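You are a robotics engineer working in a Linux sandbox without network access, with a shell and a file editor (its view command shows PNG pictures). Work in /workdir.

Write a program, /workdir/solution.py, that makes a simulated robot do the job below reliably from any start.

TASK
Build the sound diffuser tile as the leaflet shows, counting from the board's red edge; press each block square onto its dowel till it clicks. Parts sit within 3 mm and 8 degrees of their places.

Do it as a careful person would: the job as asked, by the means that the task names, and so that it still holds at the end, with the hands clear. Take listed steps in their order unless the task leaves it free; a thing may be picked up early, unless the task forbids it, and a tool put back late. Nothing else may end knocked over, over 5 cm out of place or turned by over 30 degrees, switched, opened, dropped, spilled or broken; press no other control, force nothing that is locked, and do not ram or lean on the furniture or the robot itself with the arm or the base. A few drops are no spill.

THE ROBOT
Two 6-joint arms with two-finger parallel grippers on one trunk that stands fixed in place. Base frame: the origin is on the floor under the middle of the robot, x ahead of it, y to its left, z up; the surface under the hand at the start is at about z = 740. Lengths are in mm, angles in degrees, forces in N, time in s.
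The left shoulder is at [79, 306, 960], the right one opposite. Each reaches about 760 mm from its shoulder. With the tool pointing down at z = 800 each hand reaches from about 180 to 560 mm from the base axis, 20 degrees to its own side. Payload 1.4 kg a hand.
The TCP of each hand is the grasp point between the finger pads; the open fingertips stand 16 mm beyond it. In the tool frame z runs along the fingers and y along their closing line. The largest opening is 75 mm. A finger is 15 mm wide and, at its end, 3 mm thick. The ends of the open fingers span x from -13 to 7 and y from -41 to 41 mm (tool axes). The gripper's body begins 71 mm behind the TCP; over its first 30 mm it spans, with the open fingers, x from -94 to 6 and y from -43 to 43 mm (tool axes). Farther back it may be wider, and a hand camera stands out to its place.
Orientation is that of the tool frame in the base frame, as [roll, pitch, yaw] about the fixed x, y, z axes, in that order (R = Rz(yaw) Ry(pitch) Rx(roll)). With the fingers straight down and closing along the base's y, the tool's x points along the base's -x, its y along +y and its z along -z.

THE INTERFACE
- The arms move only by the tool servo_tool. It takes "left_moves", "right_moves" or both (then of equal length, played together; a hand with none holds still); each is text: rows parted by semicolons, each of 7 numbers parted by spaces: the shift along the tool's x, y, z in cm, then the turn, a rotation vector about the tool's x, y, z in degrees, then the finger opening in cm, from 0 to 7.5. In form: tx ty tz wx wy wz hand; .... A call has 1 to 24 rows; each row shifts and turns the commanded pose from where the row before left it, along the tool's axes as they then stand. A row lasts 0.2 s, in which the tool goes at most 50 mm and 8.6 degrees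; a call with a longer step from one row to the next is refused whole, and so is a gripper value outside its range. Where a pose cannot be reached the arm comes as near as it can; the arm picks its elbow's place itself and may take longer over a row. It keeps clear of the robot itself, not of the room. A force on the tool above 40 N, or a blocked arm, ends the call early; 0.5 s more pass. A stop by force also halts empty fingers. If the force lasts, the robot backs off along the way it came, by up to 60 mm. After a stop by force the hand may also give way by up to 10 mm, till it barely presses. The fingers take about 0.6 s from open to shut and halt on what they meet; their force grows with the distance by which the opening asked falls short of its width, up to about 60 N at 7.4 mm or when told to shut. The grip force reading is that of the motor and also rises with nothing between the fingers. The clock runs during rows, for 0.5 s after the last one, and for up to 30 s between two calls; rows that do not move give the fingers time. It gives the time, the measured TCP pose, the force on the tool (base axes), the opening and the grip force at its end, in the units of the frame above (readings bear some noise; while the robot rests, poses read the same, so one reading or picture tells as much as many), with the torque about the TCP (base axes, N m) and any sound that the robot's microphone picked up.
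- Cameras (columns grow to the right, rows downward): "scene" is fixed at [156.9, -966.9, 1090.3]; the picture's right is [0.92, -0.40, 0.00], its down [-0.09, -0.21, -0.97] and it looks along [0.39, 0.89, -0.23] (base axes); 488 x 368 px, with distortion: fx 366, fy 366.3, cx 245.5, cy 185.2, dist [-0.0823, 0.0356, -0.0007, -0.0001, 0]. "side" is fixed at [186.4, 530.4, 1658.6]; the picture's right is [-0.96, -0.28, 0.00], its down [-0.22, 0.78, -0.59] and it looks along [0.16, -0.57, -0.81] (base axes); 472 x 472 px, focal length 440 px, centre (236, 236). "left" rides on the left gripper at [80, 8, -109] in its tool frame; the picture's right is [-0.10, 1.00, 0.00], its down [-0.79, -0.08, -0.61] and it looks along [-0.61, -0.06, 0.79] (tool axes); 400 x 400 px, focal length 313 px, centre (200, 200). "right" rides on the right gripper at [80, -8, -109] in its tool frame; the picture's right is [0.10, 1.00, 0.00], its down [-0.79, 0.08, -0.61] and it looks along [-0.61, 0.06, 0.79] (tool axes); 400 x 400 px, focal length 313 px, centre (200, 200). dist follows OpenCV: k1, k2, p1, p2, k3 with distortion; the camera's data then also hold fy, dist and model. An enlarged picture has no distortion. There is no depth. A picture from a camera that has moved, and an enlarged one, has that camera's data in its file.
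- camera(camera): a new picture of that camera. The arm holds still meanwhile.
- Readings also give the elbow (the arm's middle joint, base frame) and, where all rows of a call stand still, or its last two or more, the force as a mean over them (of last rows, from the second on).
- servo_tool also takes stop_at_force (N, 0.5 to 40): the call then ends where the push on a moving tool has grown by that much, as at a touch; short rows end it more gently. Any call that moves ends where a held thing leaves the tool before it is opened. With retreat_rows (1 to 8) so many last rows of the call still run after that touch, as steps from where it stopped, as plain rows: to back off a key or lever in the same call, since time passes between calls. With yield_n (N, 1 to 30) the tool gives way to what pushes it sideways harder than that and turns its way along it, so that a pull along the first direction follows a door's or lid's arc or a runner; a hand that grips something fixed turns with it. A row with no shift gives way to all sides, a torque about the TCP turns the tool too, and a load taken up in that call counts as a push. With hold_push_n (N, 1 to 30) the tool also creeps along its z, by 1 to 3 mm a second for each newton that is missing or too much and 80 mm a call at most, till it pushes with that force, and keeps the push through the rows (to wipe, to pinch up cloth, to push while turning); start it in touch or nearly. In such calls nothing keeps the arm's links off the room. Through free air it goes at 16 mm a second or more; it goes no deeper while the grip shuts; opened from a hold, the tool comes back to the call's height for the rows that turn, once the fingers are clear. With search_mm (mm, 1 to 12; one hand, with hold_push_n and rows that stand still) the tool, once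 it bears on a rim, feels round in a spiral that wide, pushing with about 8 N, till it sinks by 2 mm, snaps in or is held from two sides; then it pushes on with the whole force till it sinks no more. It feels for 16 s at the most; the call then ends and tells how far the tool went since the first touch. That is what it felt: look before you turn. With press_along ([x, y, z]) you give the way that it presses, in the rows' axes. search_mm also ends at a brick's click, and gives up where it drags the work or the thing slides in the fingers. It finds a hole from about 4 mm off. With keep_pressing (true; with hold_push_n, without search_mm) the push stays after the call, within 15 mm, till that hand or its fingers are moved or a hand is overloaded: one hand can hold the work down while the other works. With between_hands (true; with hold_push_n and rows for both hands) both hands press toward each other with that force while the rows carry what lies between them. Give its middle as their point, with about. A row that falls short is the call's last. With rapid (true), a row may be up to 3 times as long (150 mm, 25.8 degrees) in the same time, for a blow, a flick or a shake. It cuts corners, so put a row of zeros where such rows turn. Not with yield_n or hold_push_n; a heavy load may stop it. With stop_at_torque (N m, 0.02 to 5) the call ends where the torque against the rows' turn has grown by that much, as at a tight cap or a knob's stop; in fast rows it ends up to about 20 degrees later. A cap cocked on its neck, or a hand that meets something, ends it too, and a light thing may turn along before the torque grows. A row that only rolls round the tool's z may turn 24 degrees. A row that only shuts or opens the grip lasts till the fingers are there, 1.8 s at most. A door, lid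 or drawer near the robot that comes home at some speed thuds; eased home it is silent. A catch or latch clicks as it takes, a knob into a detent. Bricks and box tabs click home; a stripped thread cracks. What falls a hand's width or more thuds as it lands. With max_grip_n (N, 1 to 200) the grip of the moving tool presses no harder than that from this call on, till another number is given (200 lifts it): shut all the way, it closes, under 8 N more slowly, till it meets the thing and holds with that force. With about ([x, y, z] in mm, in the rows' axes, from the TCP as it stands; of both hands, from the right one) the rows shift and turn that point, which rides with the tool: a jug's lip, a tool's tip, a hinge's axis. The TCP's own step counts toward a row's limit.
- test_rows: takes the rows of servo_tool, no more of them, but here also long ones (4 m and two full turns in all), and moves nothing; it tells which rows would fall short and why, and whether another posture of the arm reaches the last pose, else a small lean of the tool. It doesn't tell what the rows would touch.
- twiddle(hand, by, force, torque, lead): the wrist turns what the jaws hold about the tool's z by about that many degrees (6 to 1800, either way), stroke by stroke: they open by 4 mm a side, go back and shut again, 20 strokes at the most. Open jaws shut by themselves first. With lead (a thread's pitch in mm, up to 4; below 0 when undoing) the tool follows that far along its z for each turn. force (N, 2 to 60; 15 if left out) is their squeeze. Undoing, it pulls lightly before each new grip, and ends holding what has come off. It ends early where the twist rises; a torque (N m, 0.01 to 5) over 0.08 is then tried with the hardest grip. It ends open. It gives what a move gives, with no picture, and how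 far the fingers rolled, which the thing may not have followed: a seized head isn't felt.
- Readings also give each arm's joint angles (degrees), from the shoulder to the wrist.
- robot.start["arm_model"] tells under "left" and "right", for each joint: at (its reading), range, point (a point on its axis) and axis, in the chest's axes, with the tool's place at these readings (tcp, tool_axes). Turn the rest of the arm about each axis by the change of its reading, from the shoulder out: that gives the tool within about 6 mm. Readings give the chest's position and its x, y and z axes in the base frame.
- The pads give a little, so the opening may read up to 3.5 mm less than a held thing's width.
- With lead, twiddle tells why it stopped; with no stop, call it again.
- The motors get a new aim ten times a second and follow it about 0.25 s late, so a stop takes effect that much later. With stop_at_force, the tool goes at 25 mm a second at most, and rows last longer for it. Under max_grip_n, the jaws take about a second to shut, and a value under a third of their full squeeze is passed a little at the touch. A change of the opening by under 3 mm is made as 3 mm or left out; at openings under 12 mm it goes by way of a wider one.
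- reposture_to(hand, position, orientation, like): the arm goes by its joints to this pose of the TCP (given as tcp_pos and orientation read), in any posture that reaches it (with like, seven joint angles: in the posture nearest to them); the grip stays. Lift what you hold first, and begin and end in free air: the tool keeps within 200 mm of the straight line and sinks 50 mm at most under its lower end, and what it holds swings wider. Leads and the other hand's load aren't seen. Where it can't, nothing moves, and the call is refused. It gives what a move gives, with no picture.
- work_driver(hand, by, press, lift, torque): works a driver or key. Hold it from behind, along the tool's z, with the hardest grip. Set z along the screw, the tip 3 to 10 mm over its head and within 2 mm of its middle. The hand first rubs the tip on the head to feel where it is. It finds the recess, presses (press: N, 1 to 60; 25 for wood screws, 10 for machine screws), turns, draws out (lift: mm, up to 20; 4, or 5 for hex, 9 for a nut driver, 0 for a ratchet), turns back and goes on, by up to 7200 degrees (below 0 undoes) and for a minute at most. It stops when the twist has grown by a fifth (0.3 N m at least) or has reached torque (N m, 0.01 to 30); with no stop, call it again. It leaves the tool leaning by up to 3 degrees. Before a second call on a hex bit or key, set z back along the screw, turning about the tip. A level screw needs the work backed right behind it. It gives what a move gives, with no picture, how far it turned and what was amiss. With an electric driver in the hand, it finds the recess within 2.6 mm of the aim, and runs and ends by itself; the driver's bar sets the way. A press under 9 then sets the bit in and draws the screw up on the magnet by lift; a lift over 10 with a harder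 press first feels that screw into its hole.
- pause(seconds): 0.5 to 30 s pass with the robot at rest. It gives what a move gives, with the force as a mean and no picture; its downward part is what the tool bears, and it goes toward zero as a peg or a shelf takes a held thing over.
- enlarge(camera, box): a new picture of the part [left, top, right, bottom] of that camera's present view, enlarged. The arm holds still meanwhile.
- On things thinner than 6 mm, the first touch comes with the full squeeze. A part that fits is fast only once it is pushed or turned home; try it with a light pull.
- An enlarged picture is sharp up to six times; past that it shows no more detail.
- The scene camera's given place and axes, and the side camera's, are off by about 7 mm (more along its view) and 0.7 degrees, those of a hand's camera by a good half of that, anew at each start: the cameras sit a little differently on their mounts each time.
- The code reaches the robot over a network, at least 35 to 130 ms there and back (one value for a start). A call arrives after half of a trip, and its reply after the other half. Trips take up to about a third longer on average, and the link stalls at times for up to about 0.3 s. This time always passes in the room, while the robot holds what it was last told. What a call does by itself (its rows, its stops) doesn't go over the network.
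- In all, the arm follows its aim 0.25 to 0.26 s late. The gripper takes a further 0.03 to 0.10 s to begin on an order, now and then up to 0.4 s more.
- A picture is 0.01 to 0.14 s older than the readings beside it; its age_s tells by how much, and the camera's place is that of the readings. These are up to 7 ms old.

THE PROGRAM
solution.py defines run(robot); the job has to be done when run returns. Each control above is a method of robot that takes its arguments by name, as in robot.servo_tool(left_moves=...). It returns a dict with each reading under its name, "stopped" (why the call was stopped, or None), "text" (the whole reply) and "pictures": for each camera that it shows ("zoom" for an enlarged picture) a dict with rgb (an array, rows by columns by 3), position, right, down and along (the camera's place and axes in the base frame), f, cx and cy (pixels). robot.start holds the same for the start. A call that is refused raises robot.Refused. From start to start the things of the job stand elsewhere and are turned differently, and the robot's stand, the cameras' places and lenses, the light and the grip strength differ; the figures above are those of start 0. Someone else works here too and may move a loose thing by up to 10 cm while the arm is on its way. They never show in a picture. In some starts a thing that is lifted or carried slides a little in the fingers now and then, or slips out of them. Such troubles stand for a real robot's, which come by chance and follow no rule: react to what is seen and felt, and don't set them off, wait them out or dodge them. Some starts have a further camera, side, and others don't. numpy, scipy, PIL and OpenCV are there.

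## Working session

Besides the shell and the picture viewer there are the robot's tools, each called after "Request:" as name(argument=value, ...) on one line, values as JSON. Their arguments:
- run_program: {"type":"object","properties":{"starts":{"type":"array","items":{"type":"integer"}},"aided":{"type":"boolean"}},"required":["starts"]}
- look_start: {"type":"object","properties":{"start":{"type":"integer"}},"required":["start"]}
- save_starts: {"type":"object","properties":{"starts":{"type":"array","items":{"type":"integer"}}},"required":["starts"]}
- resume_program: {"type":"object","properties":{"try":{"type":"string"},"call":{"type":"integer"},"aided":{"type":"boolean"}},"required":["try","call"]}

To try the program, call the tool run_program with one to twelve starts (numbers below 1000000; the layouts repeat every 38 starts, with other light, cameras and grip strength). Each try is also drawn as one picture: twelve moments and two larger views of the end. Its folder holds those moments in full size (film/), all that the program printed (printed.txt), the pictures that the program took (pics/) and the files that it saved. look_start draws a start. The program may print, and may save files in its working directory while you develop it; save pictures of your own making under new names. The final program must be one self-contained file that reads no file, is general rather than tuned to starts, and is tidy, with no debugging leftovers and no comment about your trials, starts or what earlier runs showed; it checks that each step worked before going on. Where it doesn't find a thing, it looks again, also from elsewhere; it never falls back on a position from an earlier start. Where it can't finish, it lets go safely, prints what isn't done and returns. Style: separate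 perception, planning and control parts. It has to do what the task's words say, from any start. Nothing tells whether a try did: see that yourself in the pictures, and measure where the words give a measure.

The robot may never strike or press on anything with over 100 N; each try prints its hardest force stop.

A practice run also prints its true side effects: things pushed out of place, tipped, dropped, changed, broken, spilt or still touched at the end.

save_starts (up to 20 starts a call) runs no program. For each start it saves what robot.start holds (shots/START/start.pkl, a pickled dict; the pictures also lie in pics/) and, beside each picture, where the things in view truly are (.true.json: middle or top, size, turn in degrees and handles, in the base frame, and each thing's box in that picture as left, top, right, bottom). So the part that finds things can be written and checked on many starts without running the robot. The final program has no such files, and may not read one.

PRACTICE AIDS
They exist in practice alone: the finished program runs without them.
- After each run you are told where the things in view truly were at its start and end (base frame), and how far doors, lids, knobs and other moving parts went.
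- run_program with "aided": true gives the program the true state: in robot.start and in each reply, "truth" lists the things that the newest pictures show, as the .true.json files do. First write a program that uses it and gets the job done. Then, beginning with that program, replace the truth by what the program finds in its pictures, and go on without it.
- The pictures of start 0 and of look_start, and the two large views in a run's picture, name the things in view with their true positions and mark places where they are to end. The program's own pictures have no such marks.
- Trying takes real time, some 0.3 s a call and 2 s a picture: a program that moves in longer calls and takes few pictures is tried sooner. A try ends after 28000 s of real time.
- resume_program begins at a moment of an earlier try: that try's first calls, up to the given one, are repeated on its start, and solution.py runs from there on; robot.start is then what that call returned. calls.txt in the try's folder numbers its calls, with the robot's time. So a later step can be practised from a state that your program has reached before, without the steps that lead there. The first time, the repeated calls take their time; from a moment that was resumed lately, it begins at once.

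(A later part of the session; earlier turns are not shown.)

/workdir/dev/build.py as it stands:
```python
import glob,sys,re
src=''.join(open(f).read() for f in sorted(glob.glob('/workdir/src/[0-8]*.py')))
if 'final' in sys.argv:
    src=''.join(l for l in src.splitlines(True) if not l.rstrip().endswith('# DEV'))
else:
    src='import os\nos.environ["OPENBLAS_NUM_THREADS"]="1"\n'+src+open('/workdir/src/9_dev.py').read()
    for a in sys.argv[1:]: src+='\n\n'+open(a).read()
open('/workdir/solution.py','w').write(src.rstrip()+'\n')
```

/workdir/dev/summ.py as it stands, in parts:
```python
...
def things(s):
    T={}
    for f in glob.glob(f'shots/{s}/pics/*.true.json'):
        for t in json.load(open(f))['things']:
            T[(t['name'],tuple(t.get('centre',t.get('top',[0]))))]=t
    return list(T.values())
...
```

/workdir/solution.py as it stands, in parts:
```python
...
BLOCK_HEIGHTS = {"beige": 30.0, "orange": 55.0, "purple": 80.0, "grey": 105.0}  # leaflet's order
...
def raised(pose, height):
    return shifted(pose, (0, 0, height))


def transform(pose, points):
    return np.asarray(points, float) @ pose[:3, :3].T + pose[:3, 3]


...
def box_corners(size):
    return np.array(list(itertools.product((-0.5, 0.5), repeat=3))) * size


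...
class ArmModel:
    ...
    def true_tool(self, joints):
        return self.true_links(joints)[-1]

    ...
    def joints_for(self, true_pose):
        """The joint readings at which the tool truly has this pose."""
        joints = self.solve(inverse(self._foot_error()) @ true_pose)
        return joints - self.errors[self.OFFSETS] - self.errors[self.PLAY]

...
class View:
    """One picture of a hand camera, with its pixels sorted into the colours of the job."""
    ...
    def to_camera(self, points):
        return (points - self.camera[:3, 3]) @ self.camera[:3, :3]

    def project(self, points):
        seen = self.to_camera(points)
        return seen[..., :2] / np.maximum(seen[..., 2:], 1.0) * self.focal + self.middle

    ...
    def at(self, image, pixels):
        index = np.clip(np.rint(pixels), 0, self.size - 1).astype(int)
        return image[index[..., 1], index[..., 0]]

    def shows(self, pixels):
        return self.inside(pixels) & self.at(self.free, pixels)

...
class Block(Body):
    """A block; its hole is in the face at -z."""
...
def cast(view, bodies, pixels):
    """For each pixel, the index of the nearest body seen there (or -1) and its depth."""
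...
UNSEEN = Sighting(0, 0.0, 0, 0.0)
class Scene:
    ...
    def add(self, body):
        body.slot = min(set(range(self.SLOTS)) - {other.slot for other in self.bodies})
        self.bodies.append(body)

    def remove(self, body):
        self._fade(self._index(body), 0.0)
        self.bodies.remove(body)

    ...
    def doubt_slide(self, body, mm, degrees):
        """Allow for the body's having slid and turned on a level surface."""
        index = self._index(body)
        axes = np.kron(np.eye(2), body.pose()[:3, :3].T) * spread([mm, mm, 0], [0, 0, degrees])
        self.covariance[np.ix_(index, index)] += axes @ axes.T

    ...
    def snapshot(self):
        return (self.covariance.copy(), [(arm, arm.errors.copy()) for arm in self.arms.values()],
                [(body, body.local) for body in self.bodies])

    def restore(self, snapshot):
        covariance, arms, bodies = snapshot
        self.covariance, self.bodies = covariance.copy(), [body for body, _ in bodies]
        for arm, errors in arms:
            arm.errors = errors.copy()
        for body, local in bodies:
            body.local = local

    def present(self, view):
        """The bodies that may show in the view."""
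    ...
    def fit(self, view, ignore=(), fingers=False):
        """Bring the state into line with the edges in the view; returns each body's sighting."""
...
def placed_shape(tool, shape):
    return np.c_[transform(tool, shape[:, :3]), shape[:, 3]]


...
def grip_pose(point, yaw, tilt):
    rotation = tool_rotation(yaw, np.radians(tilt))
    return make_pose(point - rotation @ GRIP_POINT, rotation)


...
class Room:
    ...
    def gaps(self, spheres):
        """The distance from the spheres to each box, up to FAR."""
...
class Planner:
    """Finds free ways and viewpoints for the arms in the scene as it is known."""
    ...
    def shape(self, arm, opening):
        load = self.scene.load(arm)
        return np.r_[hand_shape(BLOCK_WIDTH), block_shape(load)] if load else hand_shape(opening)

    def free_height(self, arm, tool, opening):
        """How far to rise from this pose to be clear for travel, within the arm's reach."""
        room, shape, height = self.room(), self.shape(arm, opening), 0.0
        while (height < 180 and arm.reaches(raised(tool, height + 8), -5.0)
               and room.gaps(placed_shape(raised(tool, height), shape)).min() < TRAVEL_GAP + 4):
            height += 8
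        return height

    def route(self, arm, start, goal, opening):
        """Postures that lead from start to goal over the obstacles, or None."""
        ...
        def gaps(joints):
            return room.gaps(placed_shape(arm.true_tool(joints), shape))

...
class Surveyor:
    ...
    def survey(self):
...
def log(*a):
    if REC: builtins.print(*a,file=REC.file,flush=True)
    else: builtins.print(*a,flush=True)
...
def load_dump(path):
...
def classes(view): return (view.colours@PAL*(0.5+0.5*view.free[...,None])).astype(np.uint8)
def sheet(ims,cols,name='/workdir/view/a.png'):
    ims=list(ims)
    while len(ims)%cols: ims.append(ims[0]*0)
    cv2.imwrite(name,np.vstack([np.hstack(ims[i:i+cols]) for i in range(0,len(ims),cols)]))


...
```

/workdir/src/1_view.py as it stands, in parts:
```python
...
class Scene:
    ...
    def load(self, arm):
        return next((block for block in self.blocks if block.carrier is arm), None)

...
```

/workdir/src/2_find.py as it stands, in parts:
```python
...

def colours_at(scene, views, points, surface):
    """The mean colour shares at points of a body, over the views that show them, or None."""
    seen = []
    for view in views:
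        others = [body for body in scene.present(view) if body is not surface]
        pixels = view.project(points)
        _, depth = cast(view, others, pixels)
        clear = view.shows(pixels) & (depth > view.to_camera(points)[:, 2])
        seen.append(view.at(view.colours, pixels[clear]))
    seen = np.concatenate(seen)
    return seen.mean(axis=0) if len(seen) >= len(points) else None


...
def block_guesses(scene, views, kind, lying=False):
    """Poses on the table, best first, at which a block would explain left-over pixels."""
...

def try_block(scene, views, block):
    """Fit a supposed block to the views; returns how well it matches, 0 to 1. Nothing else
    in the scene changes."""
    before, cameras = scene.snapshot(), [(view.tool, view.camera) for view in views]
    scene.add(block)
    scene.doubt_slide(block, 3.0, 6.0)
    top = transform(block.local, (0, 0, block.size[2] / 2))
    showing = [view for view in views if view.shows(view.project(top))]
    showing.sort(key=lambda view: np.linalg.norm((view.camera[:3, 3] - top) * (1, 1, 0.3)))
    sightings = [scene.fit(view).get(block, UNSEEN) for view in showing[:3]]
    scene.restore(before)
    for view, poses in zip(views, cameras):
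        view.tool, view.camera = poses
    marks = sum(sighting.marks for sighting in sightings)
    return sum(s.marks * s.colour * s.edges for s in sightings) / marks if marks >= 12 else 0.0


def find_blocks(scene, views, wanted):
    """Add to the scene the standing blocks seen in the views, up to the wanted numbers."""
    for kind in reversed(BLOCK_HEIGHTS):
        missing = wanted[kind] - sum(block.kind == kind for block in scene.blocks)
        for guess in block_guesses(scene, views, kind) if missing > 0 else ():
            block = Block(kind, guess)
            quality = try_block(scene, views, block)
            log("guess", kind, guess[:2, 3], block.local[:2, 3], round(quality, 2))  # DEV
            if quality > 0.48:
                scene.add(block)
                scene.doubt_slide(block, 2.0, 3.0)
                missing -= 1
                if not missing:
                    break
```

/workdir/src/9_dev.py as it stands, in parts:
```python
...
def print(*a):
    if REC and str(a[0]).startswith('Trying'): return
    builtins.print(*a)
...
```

```bash
cd /workdir && for s in 4 9; do grep -v "^guess\|^board\|   see\|settle" runs/012_start$s/log.txt | sed 's/  */ /g; s/\[ /[/g' | cut -c1-260 | head -58; echo; done
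```

```text
plan pbgobgopo-pbgobg [669.2 -104.4 872.4]
TRANSFER 97.2 63 beige block [360.4 -344.3] right [73.8 15. ] (0, 1) [89.5 15. ]
truth in servo True []
hover 112 read [-0.3 -0.1 15.8] [0.1 -0.1] vis [0. 0.2 14.8] [0.2 0.1] 0.1 F [2.3 0.6 -0.4] q 1.00 0.94 T (np.float64(16.0), 0) ([465.0, -140.0], -90.0)
aimed 118 read [-3.7 0.9 14.7] [-0.1 0. ] vis [-2.7 0.8 14.3] [-0.1 0. ] 0.2 F [2.3 0.1 -0.1] q 1.00 0.92 T (np.float64(16.0), 1) ([465.0, -140.0], -90.0)
lowered 120 read [-1.5 1.3 9. ] [-0.7 -0.2] vis [-0.6 1.5 8.8] [-0.8 -0.1] 0.2 F [1.4 0.6 1. ] q 1.00 0.89 T (np.float64(10.0), 1) ([465.0, -140.0], -90.0)
!! 81 138.7 None ['the right tool went since the first touch: [-1.0, -0.4, 0.4]']
search 139 read [-1.7 2.8 -2.2] [-4. -0.9] vis [0.5 1.4 0.4] [-4.2 -1. ] 0.0 F [-3.2 -2.8 9.1] q 1.00 0.90 T (np.float64(2.0), 4) ([465.0, -140.0], -90.0)
push15 142 read [-1.6 2.7 -3. ] [-4. -0.9] vis [0.5 1.4 0.3] [-4.2 -1.1] -0.1 F [-4.7 -3. 15.5] q 0.98 0.90 T (np.float64(2.0), 4) ([465.0, -140.0], -90.0)
push20 145 read [-1.4 3.2 -4.5] [-4. -0.7] vis [0.6 1.4 0.2] [-4.1 -0.6] -0.5 F [-4.6 -3.7 19.9] q 1.00 0.89 T (np.float64(2.0), 4) ([465.0, -140.0], -90.0)
push25 148 read [-1.2 3.4 -6.1] [-3.7 -0.7] vis [0.6 1.5 -0.3] [-3.7 0.4] -0.8 F [-6. -4.2 24.8] q 1.00 0.91 T (np.float64(1.0), 4) ([465.0, -140.0], -90.0)
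push30 151 read [-0.9 3.7 -7.2] [-3.4 -0.6] vis [0.5 1.6 -0.5] [-3.3 0.4] -1.0 F [-7.5 -4. 30.2] q 1.00 0.89 T (np.float64(1.0), 3) ([465.0, -140.0], -90.0)
!! 91 152.3 stopped in row 1 (right hand): the force on the tool passed its limit at 40 N (the readings are from after the stop); the commanded pose is now the measured one ['stopped in row 1 (right hand): the force on the tool passed its limit at 40 N (the re
TRANSFER 154.5 93 grey block [323.3 30.9] right [-29.7 15. ] (0, 2) [89.5 15. ]
truth in servo True []
hover 179 read [-1.7 -0.3 16. ] [0.1 0.1] vis [-0.6 -1. 15.5] [0.1 0.1] -0.0 F [3. -0.1 0.1] q 0.92 0.90 T (np.float64(16.5), 0) ([465.0, -140.0], -90.0)
aimed 188 read [2.9 1.4 16.7] [0.4 -0. ] vis [3.3 2.3 16.1] [0.3 -0.1] -0.2 F [5.4 1.8 0.6] q 0.97 0.91 T (np.float64(17.5), 0) ([465.0, -140.0], -90.0)
lowered 190 read [4.4 3.2 10.4] [0.2 -0. ] vis [5.3 2.8 10.2] [-0. -0.] -0.2 F [2.6 0.8 1.3] q 0.98 0.91 T (np.float64(12.5), 0) ([465.0, -140.0], -90.0)
!! 116 207.2 None ['the right tool went since the first touch: [-1.3, 2.1, 0.1]']
search 207 read [4.5 5.7 8.4] [-0.9 1.2] vis [5.7 2.8 10.2] [-1.2 1.6] -1.3 F [-5.8 -3.5 8.1] q 0.95 0.91 T (np.float64(12.5), 2) ([465.0, -140.0], -90.0)
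!! 118 224.2 None ['the right tool went since the first touch: [-2.9, -2.8, 0.1]']
search2 224 read [4.6 5. 9.1] [-3.2 -0.7] vis [5.9 2.9 10.7] [-3.3 -0.4] -0.7 F [1. -1.4 9.3] q 0.94 0.91 T (np.float64(12.5), 3) ([465.0, -140.0], -90.0)
push15 227 read [4.3 4.8 8.3] [-3.4 -0.7] vis [5.9 2.9 10.7] [-3.7 -0.5] -0.8 F [3.6 -0.7 14.5] q 0.97 0.91 T (np.float64(12.5), 3) ([465.0, -140.0], -90.0)
push20 230 read [4.6 5.1 7.2] [-3.8 -0.8] vis [6. 3. 10.7] [-4. -0.5] -1.0 F [-1.7 -1.5 16.8] q 0.97 0.91 T (np.float64(12.5), 4) ([465.0, -140.0], -90.0)
push25 234 read [5.1 5.6 6.1] [-4.1 -1. ] vis [6.2 3. 10.8] [-4.1 -0.5] -1.6 F [0. -1.2 23.1] q 0.97 0.91 T (np.float64(12.5), 4) ([465.0, -140.0], -90.0)
push30 237 read [6.3 7.4 4.2] [-4.7 -1.2] vis [6.4 3. 10.7] [-4.2 0.3] -2.1 F [-6. -2.3 28.1] q 1.00 0.91 T (np.float64(12.5), 4) ([465.0, -140.0], -90.0)
TRANSFER 240.8 130 orange block [316.8 -129.2] right [-54.5 15. ] (0, 3) [89.4 15. ]
SETBACK 246.6 132 a orange block isn't where it was
TRANSFER 253.8 137 orange block [325.3 -471.5] right [-42.2 15. ] (0, 3) [89.6 15. ]
truth in servo True []
hover 279 read [1.6 1.1 16.7] [-0.2 0. ] vis [2.4 1.3 16. ] [-0.3 0.2] -0.0 F [1.3 0. 0.6] q 1.00 0.82 T (np.float64(17.5), 1) ([465.0, -140.0], -90.0)
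aimed 283 read [-0.8 3.2 15.6] [0.1 -0. ] vis [0.2 3.6 14.8] [0. -0.] -0.1 F [6. 1.3 -0.4] q 1.00 0.80 T (np.float64(16.5), 1) ([465.0, -140.0], -90.0)
lowered 286 read [-1.2 2.5 9.6] [-0.1 -0. ] vis [-0.1 3.2 9.3] [-0.3 -0.1] -0.0 F [1. -0.1 1.5] q 1.00 0.79 T (np.float64(11.5), 1) ([465.0, -140.0], -90.0)
!! 157 291.6 stopped in row 10 (right hand): it sank and bears again, or is held from two sides; the commanded pose is now the measured one ['the right tool went since the first touch: [-0.2, -0.3, -9.9]', 'stopped in row 10 (right hand): it sank and bears aga
search 292 read [-0.8 2.2 -1.6] [-0.8 0. ] vis [0.2 1.5 -1.5] [-0.3 0.3] -0.3 F [6.3 1.5 2.4] CLICK q 0.94 0.79 T (np.float64(0.5), 0) ([465.0, -140.0], -90.0)
TRANSFER 295.7 161 grey block [429. -410.4] right [19.8 22. ] (1, 1) [89.4 22. ]
truth in servo True []
hover 324 read [-1.9 0.2 14.5] [0.5 0.4] vis [-2.8 1.6 13.6] [0.8 0.2] 0.0 F [2.9 1.4 -0.5] q 1.00 0.95 T (np.float64(14.5), 0) ([465.0, -140.0], -90.0)
aimed 332 read [0.5 -3.2 14.7] [0.5 0. ] vis [-0.3 -1.8 14.3] [0.6 0. ] -0.0 F [7. 3.3 0. ] q 1.00 0.94 T (np.float64(14.5), 0) ([465.0, -140.0], -90.0)
lowered 334 read [2.4 -1.9 10. ] [0.2 -0.2] vis [1.5 -0.9 10. ] [0.2 -0.2] -0.0 F [-0.5 -0.4 1.4] q 1.00 0.94 T (np.float64(10.5), 0) ([465.0, -140.0], -90.0)
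!! 185 342.1 stopped in row 10 (right hand): it sank and bears again, or is held from two sides; the commanded pose is now the measured one ['the right tool went since the first touch: [0.0, 1.2, -10.3]', 'stopped in row 10 (right hand): it sank and bears agai
search 342 read [1.7 0.2 -0.4] [0.3 -0.1] vis [0.6 -0. -0.4] [0.7 0.1] 0.1 F [-0.1 0.2 -0.9] CLICK q 1.00 0.93 T (np.float64(0.5), 0) ([465.0, -140.0], -90.0)
TRANSFER 345.6 189 grey block [521.6 26.6] right [-20.9 45. ] [326. -462.] [-90. 45.]
TRANSFER 371.5 203 purple block [512. 88.4] right [-0.9 34. ] [406. -352.] [-90. 34.]
TRANSFER 397.2 216 purple block [419.7 89.7] left [-60.1 58. ] (0, 0) [-90.6 58. ]
SETBACK 404.7 219 a orange block isn't where it was
TRANSFER 416.6 225 purple block [419.5 89. ] left [-59.8 58. ] (0, 0) [-90.6 58. ]
SETBACK 425.2 228 a orange block isn't where it was
TRANSFER 437.2 234 purple block [404.5 -349.8] right [-0.3 8. ] (1, 3) [-90.6 8. ]
SETBACK 450.6 242 a orange block isn't where it was

plan pbgobgopo-pbgobg [722.8 -141.8 873. ]
TRANSFER 68.4 46 beige block [498.7 47.4] right [30.8 28. ] (0, 1) [91.9 28. ]
truth in servo True []
hover 104 read [-1.1 -1.4 15.8] [0.2 -0. ] vis [0.1 -2.5 15.6] [-0.2 0.2] -0.3 F [-12.3 -2.4 -0.4] q 1.00 0.91 T (np.float64(16.0), 0) ([510.0, -122.0], -88.0)
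aimed 106 read [-3.8 -0.6 13.5] [-0.1 -0. ] vis [-4.4 -1.6 11.3] [0. 0.4] -0.2 F [6.9 1.9 0.1] q 1.00 0.92 T (np.float64(12.0), 0) ([510.0, -122.0], -88.0)
lowered 108 read [-4.8 0.7 12.6] [-0.2 -0.1] vis [-4. -1.5 11.2] [-0.3 0.3] -0.3 F [2. 0.3 2.9] q 1.00 0.91 T (np.float64(12.0), 0) ([510.0, -122.0], -88.0)
!! 65 126.0 None ['the right tool went since the first touch: [-0.2, 0.5, -0.5]']
search 126 read [-5.3 3.5 9.8] [-4.1 -1.6] vis [-2.7 -0.5 10.9] [-4.4 -1.4] -1.5 F [-8.9 -5.7 9.5] q 1.00 0.90 T (np.float64(12.0), 4) ([510.0, -122.0], -88.0)
!! 67 143.0 None ['the right tool went since the first touch: [-0.5, -0.5, -0.6]']
search2 143 read [-4.9 1.4 9.6] [-6.9 -4.4] vis [-2.5 0.1 10.7] [-7. -4.4] 0.4 F [1.9 -0.7 9.7] q 1.00 0.91 T (np.float64(11.0), 8) ([510.0, -122.0], -88.0)
push15 146 read [-1.6 2.4 0.6] [-7.7 -4.9] vis [0.8 1.6 2.9] [-7.9 -4.2] 0.1 F [2. -0.5 13.5] q 0.98 0.88 T (np.float64(3.0), 8) ([510.0, -122.0], -88.0)
push20 150 read [-1.6 2. -1.2] [-7.6 -5.2] vis [0.8 1.6 2.9] [-7.7 -4.6] 0.0 F [-2.5 -2.6 18.8] q 0.98 0.87 T (np.float64(3.0), 8) ([510.0, -122.0], -88.0)
push25 153 read [-2. 4. -2.4] [-7.1 -6.6] vis [0.8 1.7 2.8] [-6.9 -4.6] -0.2 F [-5. -2. 24.] q 0.95 0.86 T (np.float64(3.0), 7) ([510.0, -122.0], -88.0)
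push30 156 read [-2. 5.5 -5.5] [-6.2 -8.1] vis [0.7 2. 1.8] [-5.7 -3. ] -1.1 F [-5.7 -4. 29.5] q 0.95 0.80 T (np.float64(2.0), 6) ([510.0, -122.0], -88.0)
!! 77 157.2 stopped in row 1 (right hand): the force on the tool passed its limit at 40 N (the readings are from after the stop); the commanded pose is now the measured one ['stopped in row 1 (right hand): the force on the tool passed its limit at 40 N (the re
TRANSFER 159.4 79 grey block [576.1 -417.7] right [25.3 22. ] (0, 2) [2.1 22. ]
truth in servo True []
hover 184 read [-1.7 -0.6 13.7] [0.5 0.2] vis [-0.7 0. 10.5] [-0. 0.1] 0.4 F [-10.5 -3.2 -2.3] q 0.96 0.92 T (np.float64(10.5), 0) ([510.0, -122.0], -88.0)
aimed 191 read [2.7 2. 15.3] [0.5 0.3] vis [2.2 2.2 13.6] [0.8 0.3] 0.4 F [9.9 2.6 0.3] q 0.94 0.93 T (np.float64(14.5), 0) ([510.0, -122.0], -88.0)
lowered 193 read [2.3 1.4 11.1] [0.4 0.4] vis [2.2 1.5 9.9] [0.6 0.4] 0.6 F [3.5 2.2 2.9] q 0.91 0.95 T (np.float64(10.5), 0) ([510.0, -122.0], -88.0)
!! 101 211.1 stopped in row 10 (right hand): it sank and bears again, or is held from two sides; the commanded pose is now the measured one ['the right tool went since the first touch: [-1.6, -3.4, -9.8]', 'stopped in row 10 (right hand): it sank and bears aga
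search 211 read [5.6 1.1 1.4] [-2.7 -1.2] vis [0.8 -0.1 0.5] [0.1 -0.8] 0.4 F [2.5 0.9 -0.7] q 0.99 0.92 T (np.float64(1.5), 1) ([510.0, -121.0], -88.0)
push15 214 read [8.4 -0. -2.6] [-3.9 -1.1] vis [1.2 0.2 -1. ] [-0.1 -0.6] 0.5 F [1.1 0.8 10.5] CLICK q 0.99 0.90 T (np.float64(0.5), 0) ([510.0, -121.0], -88.0)
TRANSFER 218.0 107 orange block [360.3 -79.6] right [-24.7 15. ] (1, 2) [2. 15.]
truth in servo True []
hover 243 read [-0.2 0.4 14.6] [0.4 -0.1] vis [0.1 -0.5 13.7] [0.7 0.4] -0.1 F [0.7 0.1 0.6] q 0.82 0.90 T (np.float64(14.5), 0) ([510.0, -122.0], -88.0)
aimed 247 read [-1.4 0.9 13.9] [0.2 0.2] vis [-0.9 0.1 13.6] [0.2 0.3] -0.3 F [-1.4 -0.5 -0.6] q 0.82 0.91 T (np.float64(14.5), 0) ([510.0, -122.0], -88.0)
lowered 249 read [-0.5 1.1 10.2] [0.1 0.3] vis [-0.1 0. 9.7] [0.1 0.5] -0.4 F [-1.9 -1.2 0.5] q 0.82 0.89 T (np.float64(10.5), 0) ([510.0, -122.0], -88.0)
!! 128 267.0 None ['the right tool went since the first touch: [-0.7, 0.5, -0.3]']
search 267 read [0.3 3.3 -2.1] [-1.4 0.7] vis [1.4 0.1 0.1] [-1.6 0.6] -1.1 F [-8.1 -5.4 9.3] q 0.84 0.90 T (np.float64(1.5), 2) ([510.0, -122.0], -88.0)
push15 270 read [0.3 3.4 -3.1] [-1.4 0.7] vis [1.4 0.1 0. ] [-1.7 0.7] -1.1 F [-5.8 -3.9 15.4] q 0.84 0.89 T (np.float64(0.5), 2) ([510.0, -121.0], -88.0)
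push20 274 read [1.3 2.8 -5.2] [-1.4 0.7] vis [1.2 -0. -0.9] [-0.5 0.4] -1.1 F [-7.3 -5.4 19.1] CLICK q 0.84 0.89 T (np.float64(0.5), 0) ([510.0, -121.0], -88.0)
TRANSFER 278.0 136 grey block [503.5 -404.1] right [-71.7 22. ] (1, 1) [2. 22.]
truth in servo True []
hover 313 read [-0.8 1.1 15.1] [0.5 0.1] vis [-0.6 0.3 14.9] [0.2 0.1] 0.3 F [-3.5 -1.9 -1.2] q 0.99 0.92 T (np.float64(15.5), 0) ([511.0, -121.0], -88.0)
aimed 318 read [-0.4 -2.3 12.9] [0.7 -0.2] vis [-0.6 -1.8 12.3] [0.6 -0.1] -0.0 F [-0.3 -0.4 -2.1] q 0.94 0.92 T (np.float64(12.5), 0) ([511.0, -121.0], -88.0)
lowered 320 read [1.1 -0.1 9.9] [0.3 -0.4] vis [1. -0.4 9.5] [0.2 -0.4] 0.0 F [-1.9 -1.9 1.4] q 0.82 0.92 T (np.float64(9.5), 0) ([511.0, -121.0], -88.0)
!! 162 324.8 stopped in row 10 (right hand): it sank and bears again, or is held from two sides; the commanded pose is now the measured one ['the right tool went since the first touch: [-0.1, 1.1, -10.0]', 'stopped in row 10 (right hand): it sank and bears aga
search 325 read [1. 0.4 0.1] [-0.1 0.2] vis [0.6 0. -0.3] [0.2 0. ] 0.2 F [4.3 2.7 2.1] CLICK q 0.89 0.91 T (np.float64(0.5), 0) ([511.0, -121.0], -88.0)
TRANSFER 328.4 166 purple block [575.4 56.9] left [-1.4 28. ] [359. -98.] [-90. 28.]
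TRANSFER 357.2 180 purple block [428.5 -284.5] left [-52. 62.] (0, 0) [-88. 62.]
TRANSFER 387.1 194 purple block [582.5 42.8] left [10. 62.] (0, 0) [-88.2 62. ]
SETBACK 412.8 209 a purple block isn't where it was
!! 211 419.0 None ['heard: thud']
SETBACK 457.4 236 a orange block isn't where it was
TRANSFER 535.0 284 purple block [359.9 -95.5] right [-0.8 40. ] (1, 3) [92.1 40. ]
!! 302 573.2 None ['heard: thud, thud']
SETBACK 620.2 333 the held purple block and its place aren't seen clearly
TRANSFER 692.1 375 purple block [522.9 128.3] right [69.8 40. ] (1, 3) [92. 40.]
!! 394 733.9 None ['heard: thud, thud, thud, thud']
SETBACK 780.3 425 the held purple block and its place aren't seen clearly
```

```bash
cd /workdir && grep "BAD" runs/012_start4/log.txt runs/012_start9/log.txt | sed 's/  */ /g; s/\[ /[/g' | cut -c1-200 | head -20; python3 - <<'EOF'
import pickle,glob
for f in sorted(glob.glob('/workdir/runs/012_start4/dump/*'))[:45]:
    d=pickle.load(open(f,'rb'))
    g=[(t['centre'],t['tilt']) for t in d['truth'] if t['name'].startswith('grey') and abs(t['centre'][1]+320)<30]
    if g: print(f[-16:],d['side'],d['poses'][0][:3,3].round(),g)
EOF
```

```text
runs/012_start4/log.txt: see 42 call 132 BAD orange None [545.2 -365.7 767.5] 1008 0.27 16 0.06 ([548.0, -366.0, 767.0], 0)
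runs/012_start4/log.txt: see 51 call 163 BAD grey (0, 2) [525. -163.7 812.5] 837 0.00 9 0.00 ([578.0, -160.0, 805.0], 56)
runs/012_start4/log.txt: see 52 call 169 BAD grey (0, 2) [525.3 -163.2 812.5] 8352 0.38 47 0.30 ([578.0, -160.0, 805.0], 56)
runs/012_start4/log.txt: see 61 call 219 BAD grey (0, 2) [525.3 -163. 812.5] 333 0.00 5 0.00 ([578.0, -160.0, 805.0], 56)
runs/012_start4/log.txt: see 61 call 219 BAD orange None [545. -370. 767.5] 324 0.18 5 0.20 ([548.0, -366.0, 767.0], 0)
runs/012_start4/log.txt: see 64 call 228 BAD grey (0, 2) [525.1 -163.6 812.5] 333 0.00 5 0.00 ([578.0, -160.0, 805.0], 56)
runs/012_start4/log.txt: see 64 call 228 BAD orange None [545.7 -370.2 767.5] 333 0.22 5 0.20 ([548.0, -366.0, 767.0], 0)
runs/012_start4/log.txt: see 67 call 236 BAD grey (0, 2) [525. -163.7 812.5] 1863 0.26 15 0.07 ([578.0, -160.0, 805.0], 56)
runs/012_start4/log.txt: see 68 call 242 BAD orange None [316.1 -129.2 767.5] 1314 0.18 13 0.31 ([316.0, -127.0, 767.0], 0)
runs/012_start9/log.txt: see 60 call 209 BAD Board [511.4 -122.2 750. ] 1647 0.53 42 0.17 ([511.0, -121.0, 756.0], 0)
runs/012_start9/log.txt: see 60 call 209 BAD purple None [523.4 127.8 780. ] 567 0.69 18 0.06 ([525.0, 128.0, 780.0], 0)
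runs/012_start9/log.txt: see 60 call 209 BAD orange None [425.9 165.4 767.5] 1674 0.03 16 0.00 ([428.0, 166.0, 767.0], 0)
runs/012_start9/log.txt: see 67 call 232 BAD purple held [554.2 49.5 804.8] 23652 0.00 92 0.00 ([525.0, 128.0, 780.0], 0)
runs/012_start9/log.txt: see 68 call 234 BAD purple held [555.7 47.1 803.8] 23652 0.00 92 0.00 ([525.0, 128.0, 780.0], 0)
runs/012_start9/log.txt: see 69 call 236 BAD Board [507.7 -122.2 750. ] 1611 0.59 40 0.28 ([511.0, -121.0, 756.0], 0)
runs/012_start9/log.txt: see 69 call 236 BAD purple held [548.9 208.3 808.9] 23652 0.54 92 0.08 ([549.0, 216.0, 760.0], 0)
runs/012_start9/log.txt: see 69 call 236 BAD orange None [426.9 166.1 767.5] 1278 0.01 15 0.00 ([428.0, 166.0, 767.0], 0)
runs/012_start9/log.txt: see 77 call 329 BAD purple held [479.2 -302.2 911.8] 18729 0.02 94 0.06 ([525.0, 128.0, 780.0], 0)
runs/012_start9/log.txt: see 78 call 331 BAD purple held [480.3 -303.8 912.4] 18774 0.02 94 0.03 ([525.0, 128.0, 780.0], 0)
runs/012_start9/log.txt: see 79 call 333 BAD purple held [465.9 -349.3 910.7] 18738 0.05 94 0.09 ([525.0, 128.0, 780.0], 0)
p/001_survey.pkl left [ 298.   20. 1019.] [([472.0, -329.0, 792.0], 0)]
p/002_survey.pkl left [ 327. -132.  923.] [([472.0, -329.0, 792.0], 0)]
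p/003_survey.pkl left [ 370. -106.  895.] [([472.0, -329.0, 792.0], 0)]
p/004_survey.pkl left [412. -62. 891.] [([472.0, -329.0, 792.0], 0)]
p/005_survey.pkl left [ 376. -114.  896.] [([472.0, -329.0, 792.0], 0)]
p/006_survey.pkl right [ 375. -153. 1014.] [([472.0, -329.0, 792.0], 0)]
p/007_survey.pkl right [ 388. -110.  955.] [([472.0, -329.0, 792.0], 0)]
p/008_survey.pkl right [ 455. -122.  902.] [([472.0, -329.0, 792.0], 0)]
p/009_survey.pkl right [ 439. -155.  920.] [([472.0, -329.0, 792.0], 0)]
p/010_survey.pkl right [ 367. -130.  891.] [([472.0, -329.0, 792.0], 0)]
p/011_survey.pkl right [ 501. -255.  943.] [([472.0, -329.0, 792.0], 0)]
p/012_survey.pkl right [ 502. -177.  945.] [([472.0, -329.0, 792.0], 0)]
p/013_survey.pkl right [ 521. -385.  963.] [([472.0, -329.0, 792.0], 0)]
p/014_survey.pkl right [ 425. -362.  996.] [([472.0, -329.0, 792.0], 0)]
p/015_survey.pkl right [ 301. -369. 1006.] [([472.0, -329.0, 792.0], 0)]
p/016_survey.pkl right [ 265. -215. 1007.] [([472.0, -329.0, 792.0], 0)]
p/017_survey.pkl left [520. 166. 967.] [([472.0, -329.0, 792.0], 0)]
p/018_survey.pkl left [438. 118. 978.] [([472.0, -329.0, 792.0], 0)]
p/019_survey.pkl left [307. 124. 983.] [([472.0, -329.0, 792.0], 0)]
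p/020_survey.pkl left [262. -17. 998.] [([472.0, -329.0, 792.0], 0)]
p/021_before.pkl right [ 350. -360.  842.] [([472.0, -329.0, 792.0], 0)]
p/022_before.pkl right [ 518. -154.  861.] [([530.0, -312.0, 759.0], 90)]
mp/023_hover.pkl right [ 526. -128.  803.] [([530.0, -312.0, 759.0], 90)]
mp/024_aimed.pkl right [ 523. -127.  803.] [([530.0, -312.0, 759.0], 90)]
/025_lowered.pkl right [ 524. -126.  797.] [([530.0, -312.0, 759.0], 90)]
p/026_search.pkl right [ 523. -125.  786.] [([530.0, -312.0, 759.0], 90)]
p/027_push15.pkl right [ 523. -125.  785.] [([530.0, -312.0, 759.0], 90)]
p/028_push20.pkl right [ 523. -125.  784.] [([530.0, -312.0, 759.0], 90)]
p/029_push25.pkl right [ 523. -124.  782.] [([530.0, -312.0, 759.0], 90)]
p/030_push30.pkl right [ 523. -124.  781.] [([530.0, -312.0, 759.0], 90)]
p/031_before.pkl right [297.  53. 899.] [([530.0, -312.0, 759.0], 90)]
p/032_before.pkl right [ 518. -225.  903.] [([530.0, -312.0, 759.0], 90)]
mp/033_hover.pkl right [ 525. -169.  870.] [([530.0, -312.0, 759.0], 90)]
mp/034_aimed.pkl right [ 529. -167.  871.] [([530.0, -312.0, 759.0], 90)]
/035_lowered.pkl right [ 531. -166.  865.] [([530.0, -312.0, 759.0], 90)]
p/036_search.pkl right [ 529. -161.  863.] [([530.0, -312.0, 759.0], 90)]
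/037_search2.pkl right [ 525. -165.  863.] [([530.0, -312.0, 759.0], 90)]
p/038_push15.pkl right [ 525. -165.  862.] [([530.0, -312.0, 759.0], 90)]
p/039_push20.pkl right [ 524. -165.  861.] [([530.0, -312.0, 759.0], 90)]
p/040_push25.pkl right [ 524. -164.  860.] [([530.0, -312.0, 759.0], 90)]
p/041_push30.pkl right [ 524. -163.  858.] [([530.0, -312.0, 759.0], 90)]
p/042_before.pkl right [ 311. -110.  853.] [([530.0, -312.0, 759.0], 90)]
ump/043_seek.pkl right [ 456. -344.  997.] [([530.0, -312.0, 759.0], 90)]
ump/044_seek.pkl right [ 479. -406.  975.] [([530.0, -312.0, 759.0], 90)]
p/045_before.pkl right [ 317. -451.  852.] [([530.0, -312.0, 759.0], 90)]
```

```bash
cd /workdir && python3 dev/build.py && cat > /tmp/a.py <<'EOF'
import sys; sys.path.insert(0,'/workdir')
from solution import *
sc,v=load_dump('runs/012_start4/dump/021_before.pkl')
for b in sc.blocks: print(b,b.local[:3,3], round(np.degrees(np.arctan2(b.local[1,0],b.local[0,0]))))
sc,v=load_dump('runs/012_start4/dump/022_before.pkl')
arm=v.arm; pl=Planner(sc)
tool=grip_pose(np.array([360.4,-344.3,762]),np.radians(73.8),15)
h=pl.free_height(arm,tool,0); print(h)
q0=arm.joints_for(raised(tool,h))
way=pl.route(arm,q0,v.joints,0)
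room=pl.room(); shape=pl.shape(arm,0)
last=q0
for g in way:
    for q in np.linspace(last,g,7):
        T=arm.true_tool(q); gp=room.gaps(placed_shape(T,shape)); i=gp.argmin()
        print(np.degrees(q),T[:3,3],gp[i].round(),room.names[i],room.poses[i][:3,3])
    last=g
EOF
python3 /tmp/a.py; sed -n 62,73p runs/012_start4/calls.txt
```

```text
grey block [323.4  30.8 792.5] 60
grey block [ 429.3 -410.   792.5] 20
purple block [511.6  88.4 780. ] -1
purple block [ 322.9 -247.1  780. ] 4
purple block [419.4  89.5 780. ] 30
orange block [ 316.7 -129.1  767.5] 35
orange block [ 325.4 -471.4  767.5] 48
orange block [465.  159.2 767.5] 60
orange block [ 545.3 -365.7  767.5] 25
beige block [417.5   2.5 755. ] 18
beige block [ 360.4 -344.3  755. ] 74
beige block [652.7 150.2 755. ] 66
beige block [ 613.8 -436.1  755. ] 1
grey block [521.8  26.6 792.5] 69
grey block [ 902.9 -193.7  792.5] 4
40.0
[ -8.5  17.6  35.1 -56.2  15.   83.6] [ 359.6 -347.   808.5] 26.0 grey block [ 429.4 -410.1  792.5]
[ -8.5  17.6  35.1 -56.2  15.   83.6] [ 359.6 -347.   808.5] 26.0 grey block [ 429.4 -410.1  792.5]
[ -8.5  17.6  35.1 -56.2  15.   83.6] [ 359.6 -347.   808.5] 26.0 grey block [ 429.4 -410.1  792.5]
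[ -8.5  17.6  35.1 -56.2  15.   83.6] [ 359.6 -347.   808.5] 26.0 grey block [ 429.4 -410.1  792.5]
[ -8.5  17.6  35.1 -56.2  15.   83.6] [ 359.6 -347.   808.5] 26.0 grey block [ 429.4 -410.1  792.5]
[ -8.5  17.6  35.1 -56.2  15.   83.6] [ 359.6 -347.   808.5] 26.0 grey block [ 429.4 -410.1  792.5]
[ -8.5  17.6  35.1 -56.2  15.   83.6] [ 359.6 -347.   808.5] 26.0 grey block [ 429.4 -410.1  792.5]
[ -8.5  17.6  35.1 -56.2  15.   83.6] [ 359.6 -347.   808.5] 26.0 grey block [ 429.4 -410.1  792.5]
[ -4.   22.8  24.6 -51.3  15.   81.7] [ 399.5 -326.8  819.4] 36.0 grey block [ 429.4 -410.1  792.5]
[  0.4  28.   14.  -46.4  14.9  79.8] [ 435.1 -300.7  829.6] 40.0 table [500.   0. 690.]
[  4.9  33.2   3.4 -41.5  14.9  77.9] [ 465.5 -269.3  838.9] 40.0 table [500.   0. 690.]
[  9.4  38.4  -7.2 -36.6  14.8  76. ] [ 489.8 -233.6  847.2] 40.0 table [500.   0. 690.]
[ 13.9  43.5 -17.8 -31.7  14.8  74.1] [ 507.5 -194.7  854.5] 40.0 table [500.   0. 690.]
[ 18.4  48.7 -28.4 -26.9  14.7  72.2] [ 518.  -153.8  860.7] 40.0 table [500.   0. 690.]
[ 18.4  48.7 -28.4 -26.9  14.7  72.2] [ 518.  -153.8  860.7] 40.0 table [500.   0. 690.]
[ 18.4  48.7 -28.4 -26.9  14.7  72.2] [ 518.  -153.8  860.7] 40.0 table [500.   0. 690.]
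[ 18.4  48.7 -28.4 -26.9  14.7  72.2] [ 518.  -153.8  860.7] 40.0 table [500.   0. 690.]
[ 18.4  48.7 -28.4 -26.9  14.7  72.2] [ 518.  -153.8  860.7] 40.0 table [500.   0. 690.]
[ 18.4  48.7 -28.4 -26.9  14.7  72.2] [ 518.  -153.8  860.7] 40.0 table [500.   0. 690.]
[ 18.4  48.7 -28.4 -26.9  14.7  72.2] [ 518.  -153.8  860.7] 40.0 table [500.   0. 690.]
[ 18.4  48.7 -28.4 -26.9  14.7  72.2] [ 518.  -153.8  860.7] 40.0 table [500.   0. 690.]
62 97.2 s servo_tool
63 97.2 s camera
64 100.3 s servo_tool
65 100.3 s camera
66 101.6 s servo_tool
67 103.7 s servo_tool
68 105.4 s servo_tool
69 106.6 s servo_tool
70 109.1 s servo_tool
71 109.2 s camera
72 110.7 s servo_tool
73 112.4 s servo_tool
```

```bash
cd /workdir && cat dev/lab.py | head -40; cat > /tmp/a.py <<'EOF'
import sys; sys.path.insert(0,'/workdir')
from solution import *
ims=[]
for s in (0,1,2,4,9,11,23,25):
    sc,v=load_dump('runs/011_start%d/dump/006_survey.pkl'%s)
    ims+=[cv2.resize(x,(300,300),interpolation=cv2.INTER_AREA) for x in (v.rgb[...,::-1].astype(np.uint8),classes(v))]
sheet(ims,4)
EOF
python3 /tmp/a.py
```

```text
import sys,glob; sys.path.insert(0,'/workdir')
from solution import *
def labelled(sc,v,n=150,rng=np.random.default_rng(0)):
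    """-> dict class -> pixel indices"""
    bodies=sc.present(v); L=render(v,bodies,1); out={}
    yy,xx=np.mgrid[:400,:400]; rays=v.rays(np.c_[xx.ravel(),yy.ravel()].astype(float)); eye=v.camera[:3,3]
    def plane(z): 
        t=(z-eye[2])/np.minimum(rays[:,2],-1e-3); return (eye+rays*t[:,None])
    B=transform(inverse(sc.board.local),plane(760)).reshape(400,400,3); Tb=(plane(740)-sc.board.local[:3,3]).reshape(400,400,3)
    M={}
    for i,b in enumerate(bodies):
        if isinstance(b,Block): M[b.kind]=M.get(b.kind,False)|(L==i)
        elif b is sc.board:
            dw=np.zeros((400,400),np.uint8); dc=np.zeros((400,400),np.uint8)
            for c in b.dowels:
                p=v.project(transform(b.local,cell_point(c,6)+box_corners((10,10,14)))); cv2.fillConvexPoly(dw,cv2.convexHull(np.rint(p).astype(np.int32)),1)
                p=v.project(transform(b.local,cell_point(c,6)+box_corners((5.5,5.5,11)))); cv2.fillConvexPoly(dc,cv2.convexHull(np.rint(p).astype(np.int32)),1)
            red=(abs(B[...,0])<100)&(B[...,1]>86.6)&(B[...,1]<100)
            M['board']=(L==i)&~red&(dw==0); M['red']=(L==i)&red&(dw==0); M['dowel']=(L==i)&(dc>0)
    M['table']=(L<0)&(Tb[...,0]>-160)&(Tb[...,0]<115)&(abs(Tb[...,1])<290)&(Tb[...,0]+sc.board.local[0,3]>230)
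    for k,m in M.items():
        m=cv2.erode((m&v.free).astype(np.uint8),np.ones((5,5) if k in('red','dowel') else (7,7),np.uint8))
        idx=np.flatnonzero(m)
        if len(idx)>10: out[k]=rng.choice(idx,min(n,len(idx)//10+1))
    return out
CL=dict(beige=(0,200,200),board=(120,160,200),orange=(0,120,255),purple=(200,0,150),grey=(50,50,50),red=(0,0,220),dowel=(0,160,0),table=(255,150,0))
def scatter(sets,xr,yr,title='',size=400):
    im=np.full((size,size,3),255,np.uint8)
    X=lambda x:((x-xr[0])/(xr[1]-xr[0])*size); Y=lambda y:((yr[1]-y)/(yr[1]-yr[0])*size)
    for g in np.arange(np.ceil(xr[0]/xr[2])*xr[2],xr[1],xr[2]): cv2.line(im,(int(X(g)),0),(int(X(g)),size),(220,220,220)); cv2.putText(im,'%g'%round(g,2),(int(X(g)),size-4),0,.35,(0,0,0))
    for g in np.arange(np.ceil(yr[0]/yr[2])*yr[2],yr[1],yr[2]): cv2.line(im,(0,int(Y(g))),(size,int(Y(g))),(220,220,220)); cv2.putText(im,'%g'%round(g,2),(2,int(Y(g))),0,.35,(0,0,0))
    P=np.concatenate([np.c_[X(x),Y(y),np.tile(CL[k],(len(x),1))] for k,x,y in sets]).astype(int); np.random.shuffle(P)
    P=P[np.all((P[:,:2]>=0)&(P[:,:2]<size),1)]; im[P[:,1],P[:,0]]=P[:,2:]
    cv2.putText(im,title,(40,14),0,.5,(0,0,0)); return im
```

View /workdir/view/a.png

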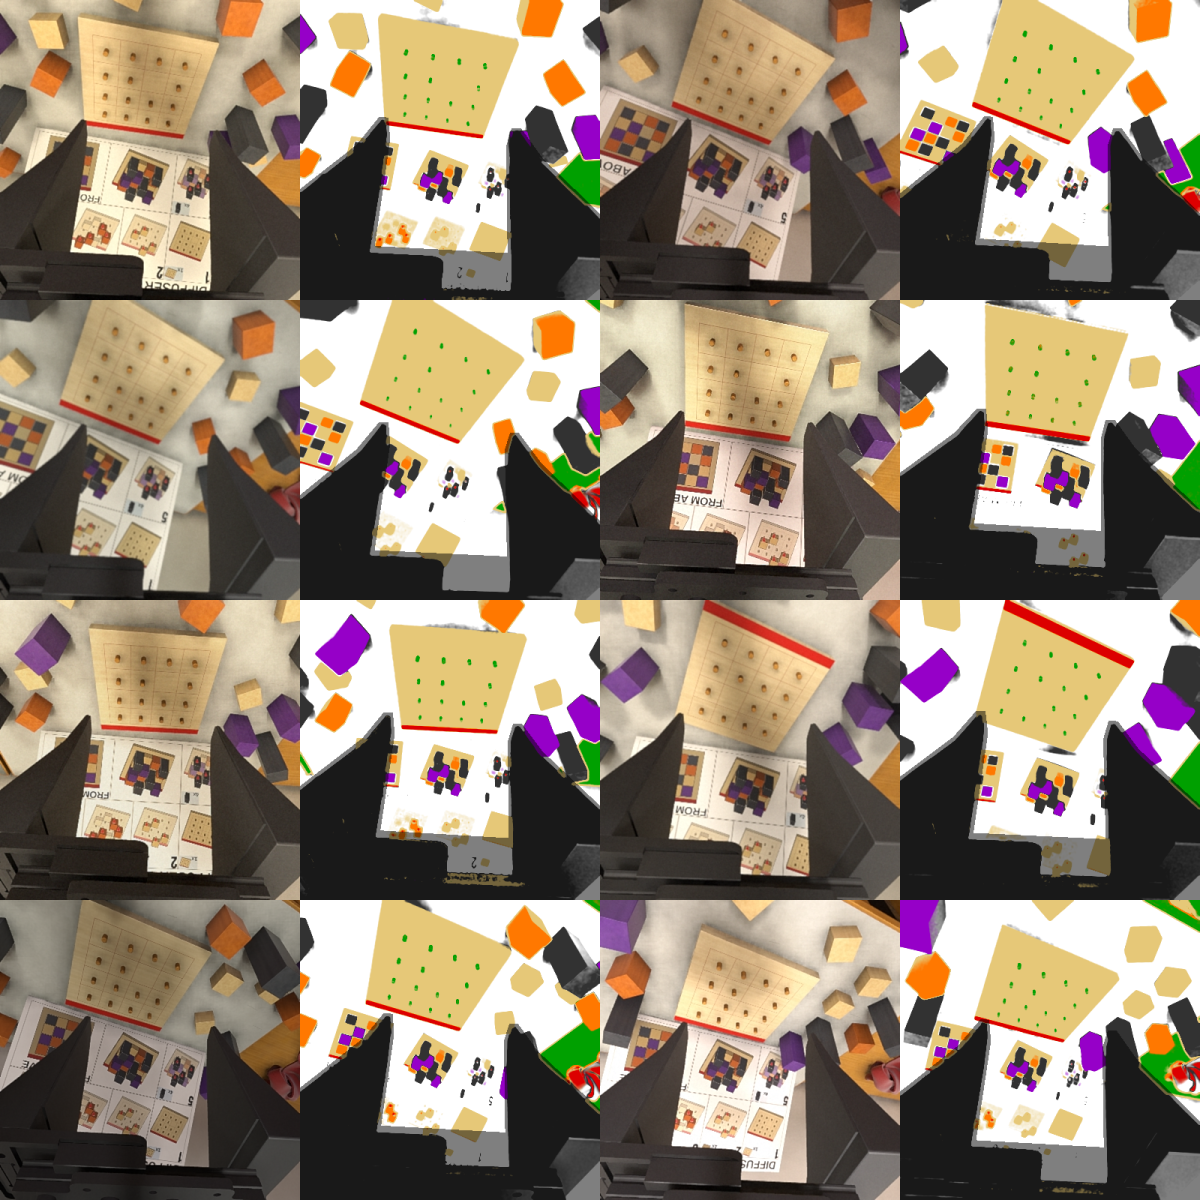

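```bash
cd /workdir && python3 - <<'EOF'
p='/workdir/src/2_find.py'; s=open(p).read()
a=s.index('def try_block')
s=s[:a]+'''def try_block(scene, views, block):
    """Fit a supposed block to the views; returns how well it matches, 0 to 1. Nothing else
    in the scene changes."""
    before, cameras = scene.snapshot(), [(view.tool, view.camera) for view in views]
    scene.add(block)
    scene.doubt_slide(block, 3.0, 6.0)
    corners = transform(block.local, 0.7 * box_corners(block.size))
    worth = {view: np.sum(in_sight(scene, view, corners, block))
             / np.linalg.norm((view.camera[:3, 3] - corners[0]) * (1, 1, 0.6)) for view in views}
    best = [view for view in sorted(views, key=worth.get, reverse=True)[:4] if worth[view]]
    sightings = [scene.fit(view).get(block, UNSEEN) for view in best]
    scene.restore(before)
    for view, poses in zip(views, cameras):
        view.tool, view.camera = poses
    return sum(s.marks * s.colour * s.edges for s in sightings) / (sum(s.marks for s in sightings) + 12)


def find_blocks(scene, views, wanted):
    """Add to the scene the standing blocks seen in the views, up to the wanted numbers. The
    plainest ones come first, since they explain what hides the others."""
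    for least, kind in itertools.product((0.62, 0.52, 0.42), reversed(BLOCK_HEIGHTS)):
        missing = wanted[kind] - sum(block.kind == kind for block in scene.blocks)
        if missing <= 0:
            continue
        blocks = [Block(kind, guess) for guess in block_guesses(scene, views, kind)]
        quality = {block: try_block(scene, views, block) for block in blocks}
        for block in blocks: log("guess", least, kind, block.local[:2, 3], round(quality[block], 2))  # DEV
        for block in sorted(blocks, key=quality.get, reverse=True)[:missing]:
            if quality[block] > least:
                scene.add(block)
                scene.doubt_slide(block, 2.0, 3.0)


'''
s=s.replace('''def colours_at(scene, views, points, surface):
    """The mean colour shares at points of a body, over the views that show them, or None."""
    seen = []
    for view in views:
        others = [body for body in scene.present(view) if body is not surface]
        pixels = view.project(points)
        _, depth = cast(view, others, pixels)
        clear = view.shows(pixels) & (depth > view.to_camera(points)[:, 2])
        seen.append(view.at(view.colours, pixels[clear]))
    seen = np.concatenate(seen)
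''','''def in_sight(scene, view, points, body):
    """Which of a body's points lie in the picture and aren't hidden by other things."""
    pixels = view.project(points)
    _, depth = cast(view, [other for other in scene.present(view) if other is not body], pixels)
    return view.shows(pixels) & (depth > view.to_camera(points)[:, 2])


def colours_at(scene, views, points, body):
    """The mean colour shares at points of a body, over the views that show them, or None."""
    seen = np.concatenate([view.at(view.colours, view.project(points))[in_sight(scene, view, points, body)]
                           for view in views])
''')
open(p,'w').write(s)
EOF
python3 dev/build.py; cat > dev/t3.py <<'EOF'
import sys,glob; sys.path.insert(0,'/workdir')
import solution as S
from solution import *
for run in sys.argv[1:]:
    fs=sorted(glob.glob('/workdir/runs/%s/dump/*survey.pkl'%run))
    sc,_=load_dump(fs[-1]); views=[]; T={}
    for f in fs:
        d=pickle.load(open(f,'rb')); v=View(sc.arms[d['side']],d['picture'],d['opening']); v.tool,v.camera=d['poses']; views.append(v)
        for t in d['truth']: T[t['name'].split()[0],tuple(t['centre'])]=1
    for b in sc.blocks: sc.remove(b)
    out=[]
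    def lg(_,least,kind,xy,q):
        e=min([np.hypot(*(xy-c[:2])) for k,c in T if k==kind]); out.append((least,kind,xy,q,e))
    S.log=lg; t=time.time()
    find_blocks(sc,views,Counter(sc.plan.values()))
    print(run,len(sc.blocks),'%.0fs'%(time.time()-t),'true:',' '.join('%s%.2f%s'%(k[0],q,'*'*(l<.6)) for l,k,xy,q,e in out if e<9),'| false:',' '.join('%s%.2f(%d,%d)'%(k[0],q,*xy) for l,k,xy,q,e in out if e>=9 and q>.25))
EOF
(python3 dev/t3.py 011_start0 011_start1 011_start2 011_start4 012_start4 > /tmp/o1 2>&1 &  python3 dev/t3.py 011_start9 011_start11 011_start23 011_start25 012_start9 > /tmp/o2 2>&1; wait; cat /tmp/o1 /tmp/o2)
```

```text
011_start0 15 10s true: g0.78 g0.68 g0.85 g0.85 p0.72 p0.74 p0.59 o0.53 o0.56 o0.57 o0.61 b0.81 b0.87 b0.87 b0.75 p0.59* o0.53* o0.56* o0.57* o0.61* | false: 
011_start1 15 12s true: g0.56 g0.62 g0.64 g0.79 p0.68 p0.76 p0.60 o0.62 o0.52 o0.67 b0.82 b0.82 b0.86 b0.86 g0.56* g0.70* g0.00* p0.60* o0.62* o0.59* o0.52* | false: o0.59(595,-361)
011_start2 14 14s true: g0.70 g0.76 g0.73 p0.56 p0.46 p0.36 o0.59 o0.67 o0.46 o0.50 b0.71 b0.85 b0.83 b0.76 g0.64* p0.57* p0.44* p0.36* o0.59* o0.46* o0.50* p0.44* p0.36* o0.47* o0.50* | false: g0.27(656,148)
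011_start4 13 14s true: g0.75 g0.45 g0.67 p0.70 p0.68 p0.67 o0.68 o0.67 o0.64 o0.35 b0.85 b0.73 b0.70 b0.83 g0.76* o0.35* g0.00* o0.35* | false: b0.26(250,116)
012_start4 13 14s true: g0.74 g0.45 g0.67 p0.69 p0.67 p0.67 o0.67 o0.68 o0.66 o0.34 b0.84 b0.74 b0.71 b0.84 g0.45* o0.34* g0.45* o0.34* | false: b0.27(251,139) g0.26(457,-317) g0.26(457,-317)
011_start9 14 15s true: g0.80 g0.67 g0.67 g0.60 p0.67 p0.72 p0.73 o0.61 o0.57 o0.66 o0.54 b0.85 b0.85 b0.81 b0.83 o0.61* o0.57* o0.54* | false: 
011_start11 13 13s true: g0.76 g0.83 p0.70 p0.60 o0.59 o0.70 b0.84 b0.76 p0.61* o0.60* | false: g0.75(622,-418) p0.71(440,-317) o0.37(303,-470) o0.45(308,-369) b0.80(359,-302) b0.77(382,-407) b0.30(152,19) g0.72(456,-399) o0.37(303,-470) o0.45(308,-369) o0.37(303,-470) o0.45(308,-369)
011_start23 14 18s true: g0.83 g0.31 g0.80 g0.81 p0.58 p0.71 p0.69 o0.56 o0.42 o0.60 o0.68 b0.84 b0.84 b0.85 b0.74 g0.33* p0.58* o0.56* o0.60* o0.47* g0.34* o0.47* | false: g0.34(775,265) g0.28(743,265) g0.31(807,267) g0.27(798,270) g0.31(858,266) g0.27(798,270) g0.31(858,266)
011_start25 13 14s true: g0.72 g0.87 g0.81 p0.74 p0.71 p0.65 o0.40 o0.65 o0.70 o0.49 b0.83 b0.86 b0.85 b0.86 g0.00* o0.40* o0.49* g0.00* o0.40* o0.49* | false: g0.31(901,-102) g0.29(827,-121) g0.35(869,-112) g0.31(901,-101) g0.30(827,-121) g0.41(869,-112) g0.31(901,-101) g0.30(827,-121) g0.41(869,-112)
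012_start9 15 9s true: g0.77 g0.65 g0.67 g0.62 p0.68 p0.73 p0.68 o0.62 o0.58 o0.69 o0.60 b0.83 b0.84 b0.80 b0.81 o0.62* o0.56* o0.60* | false: 
```

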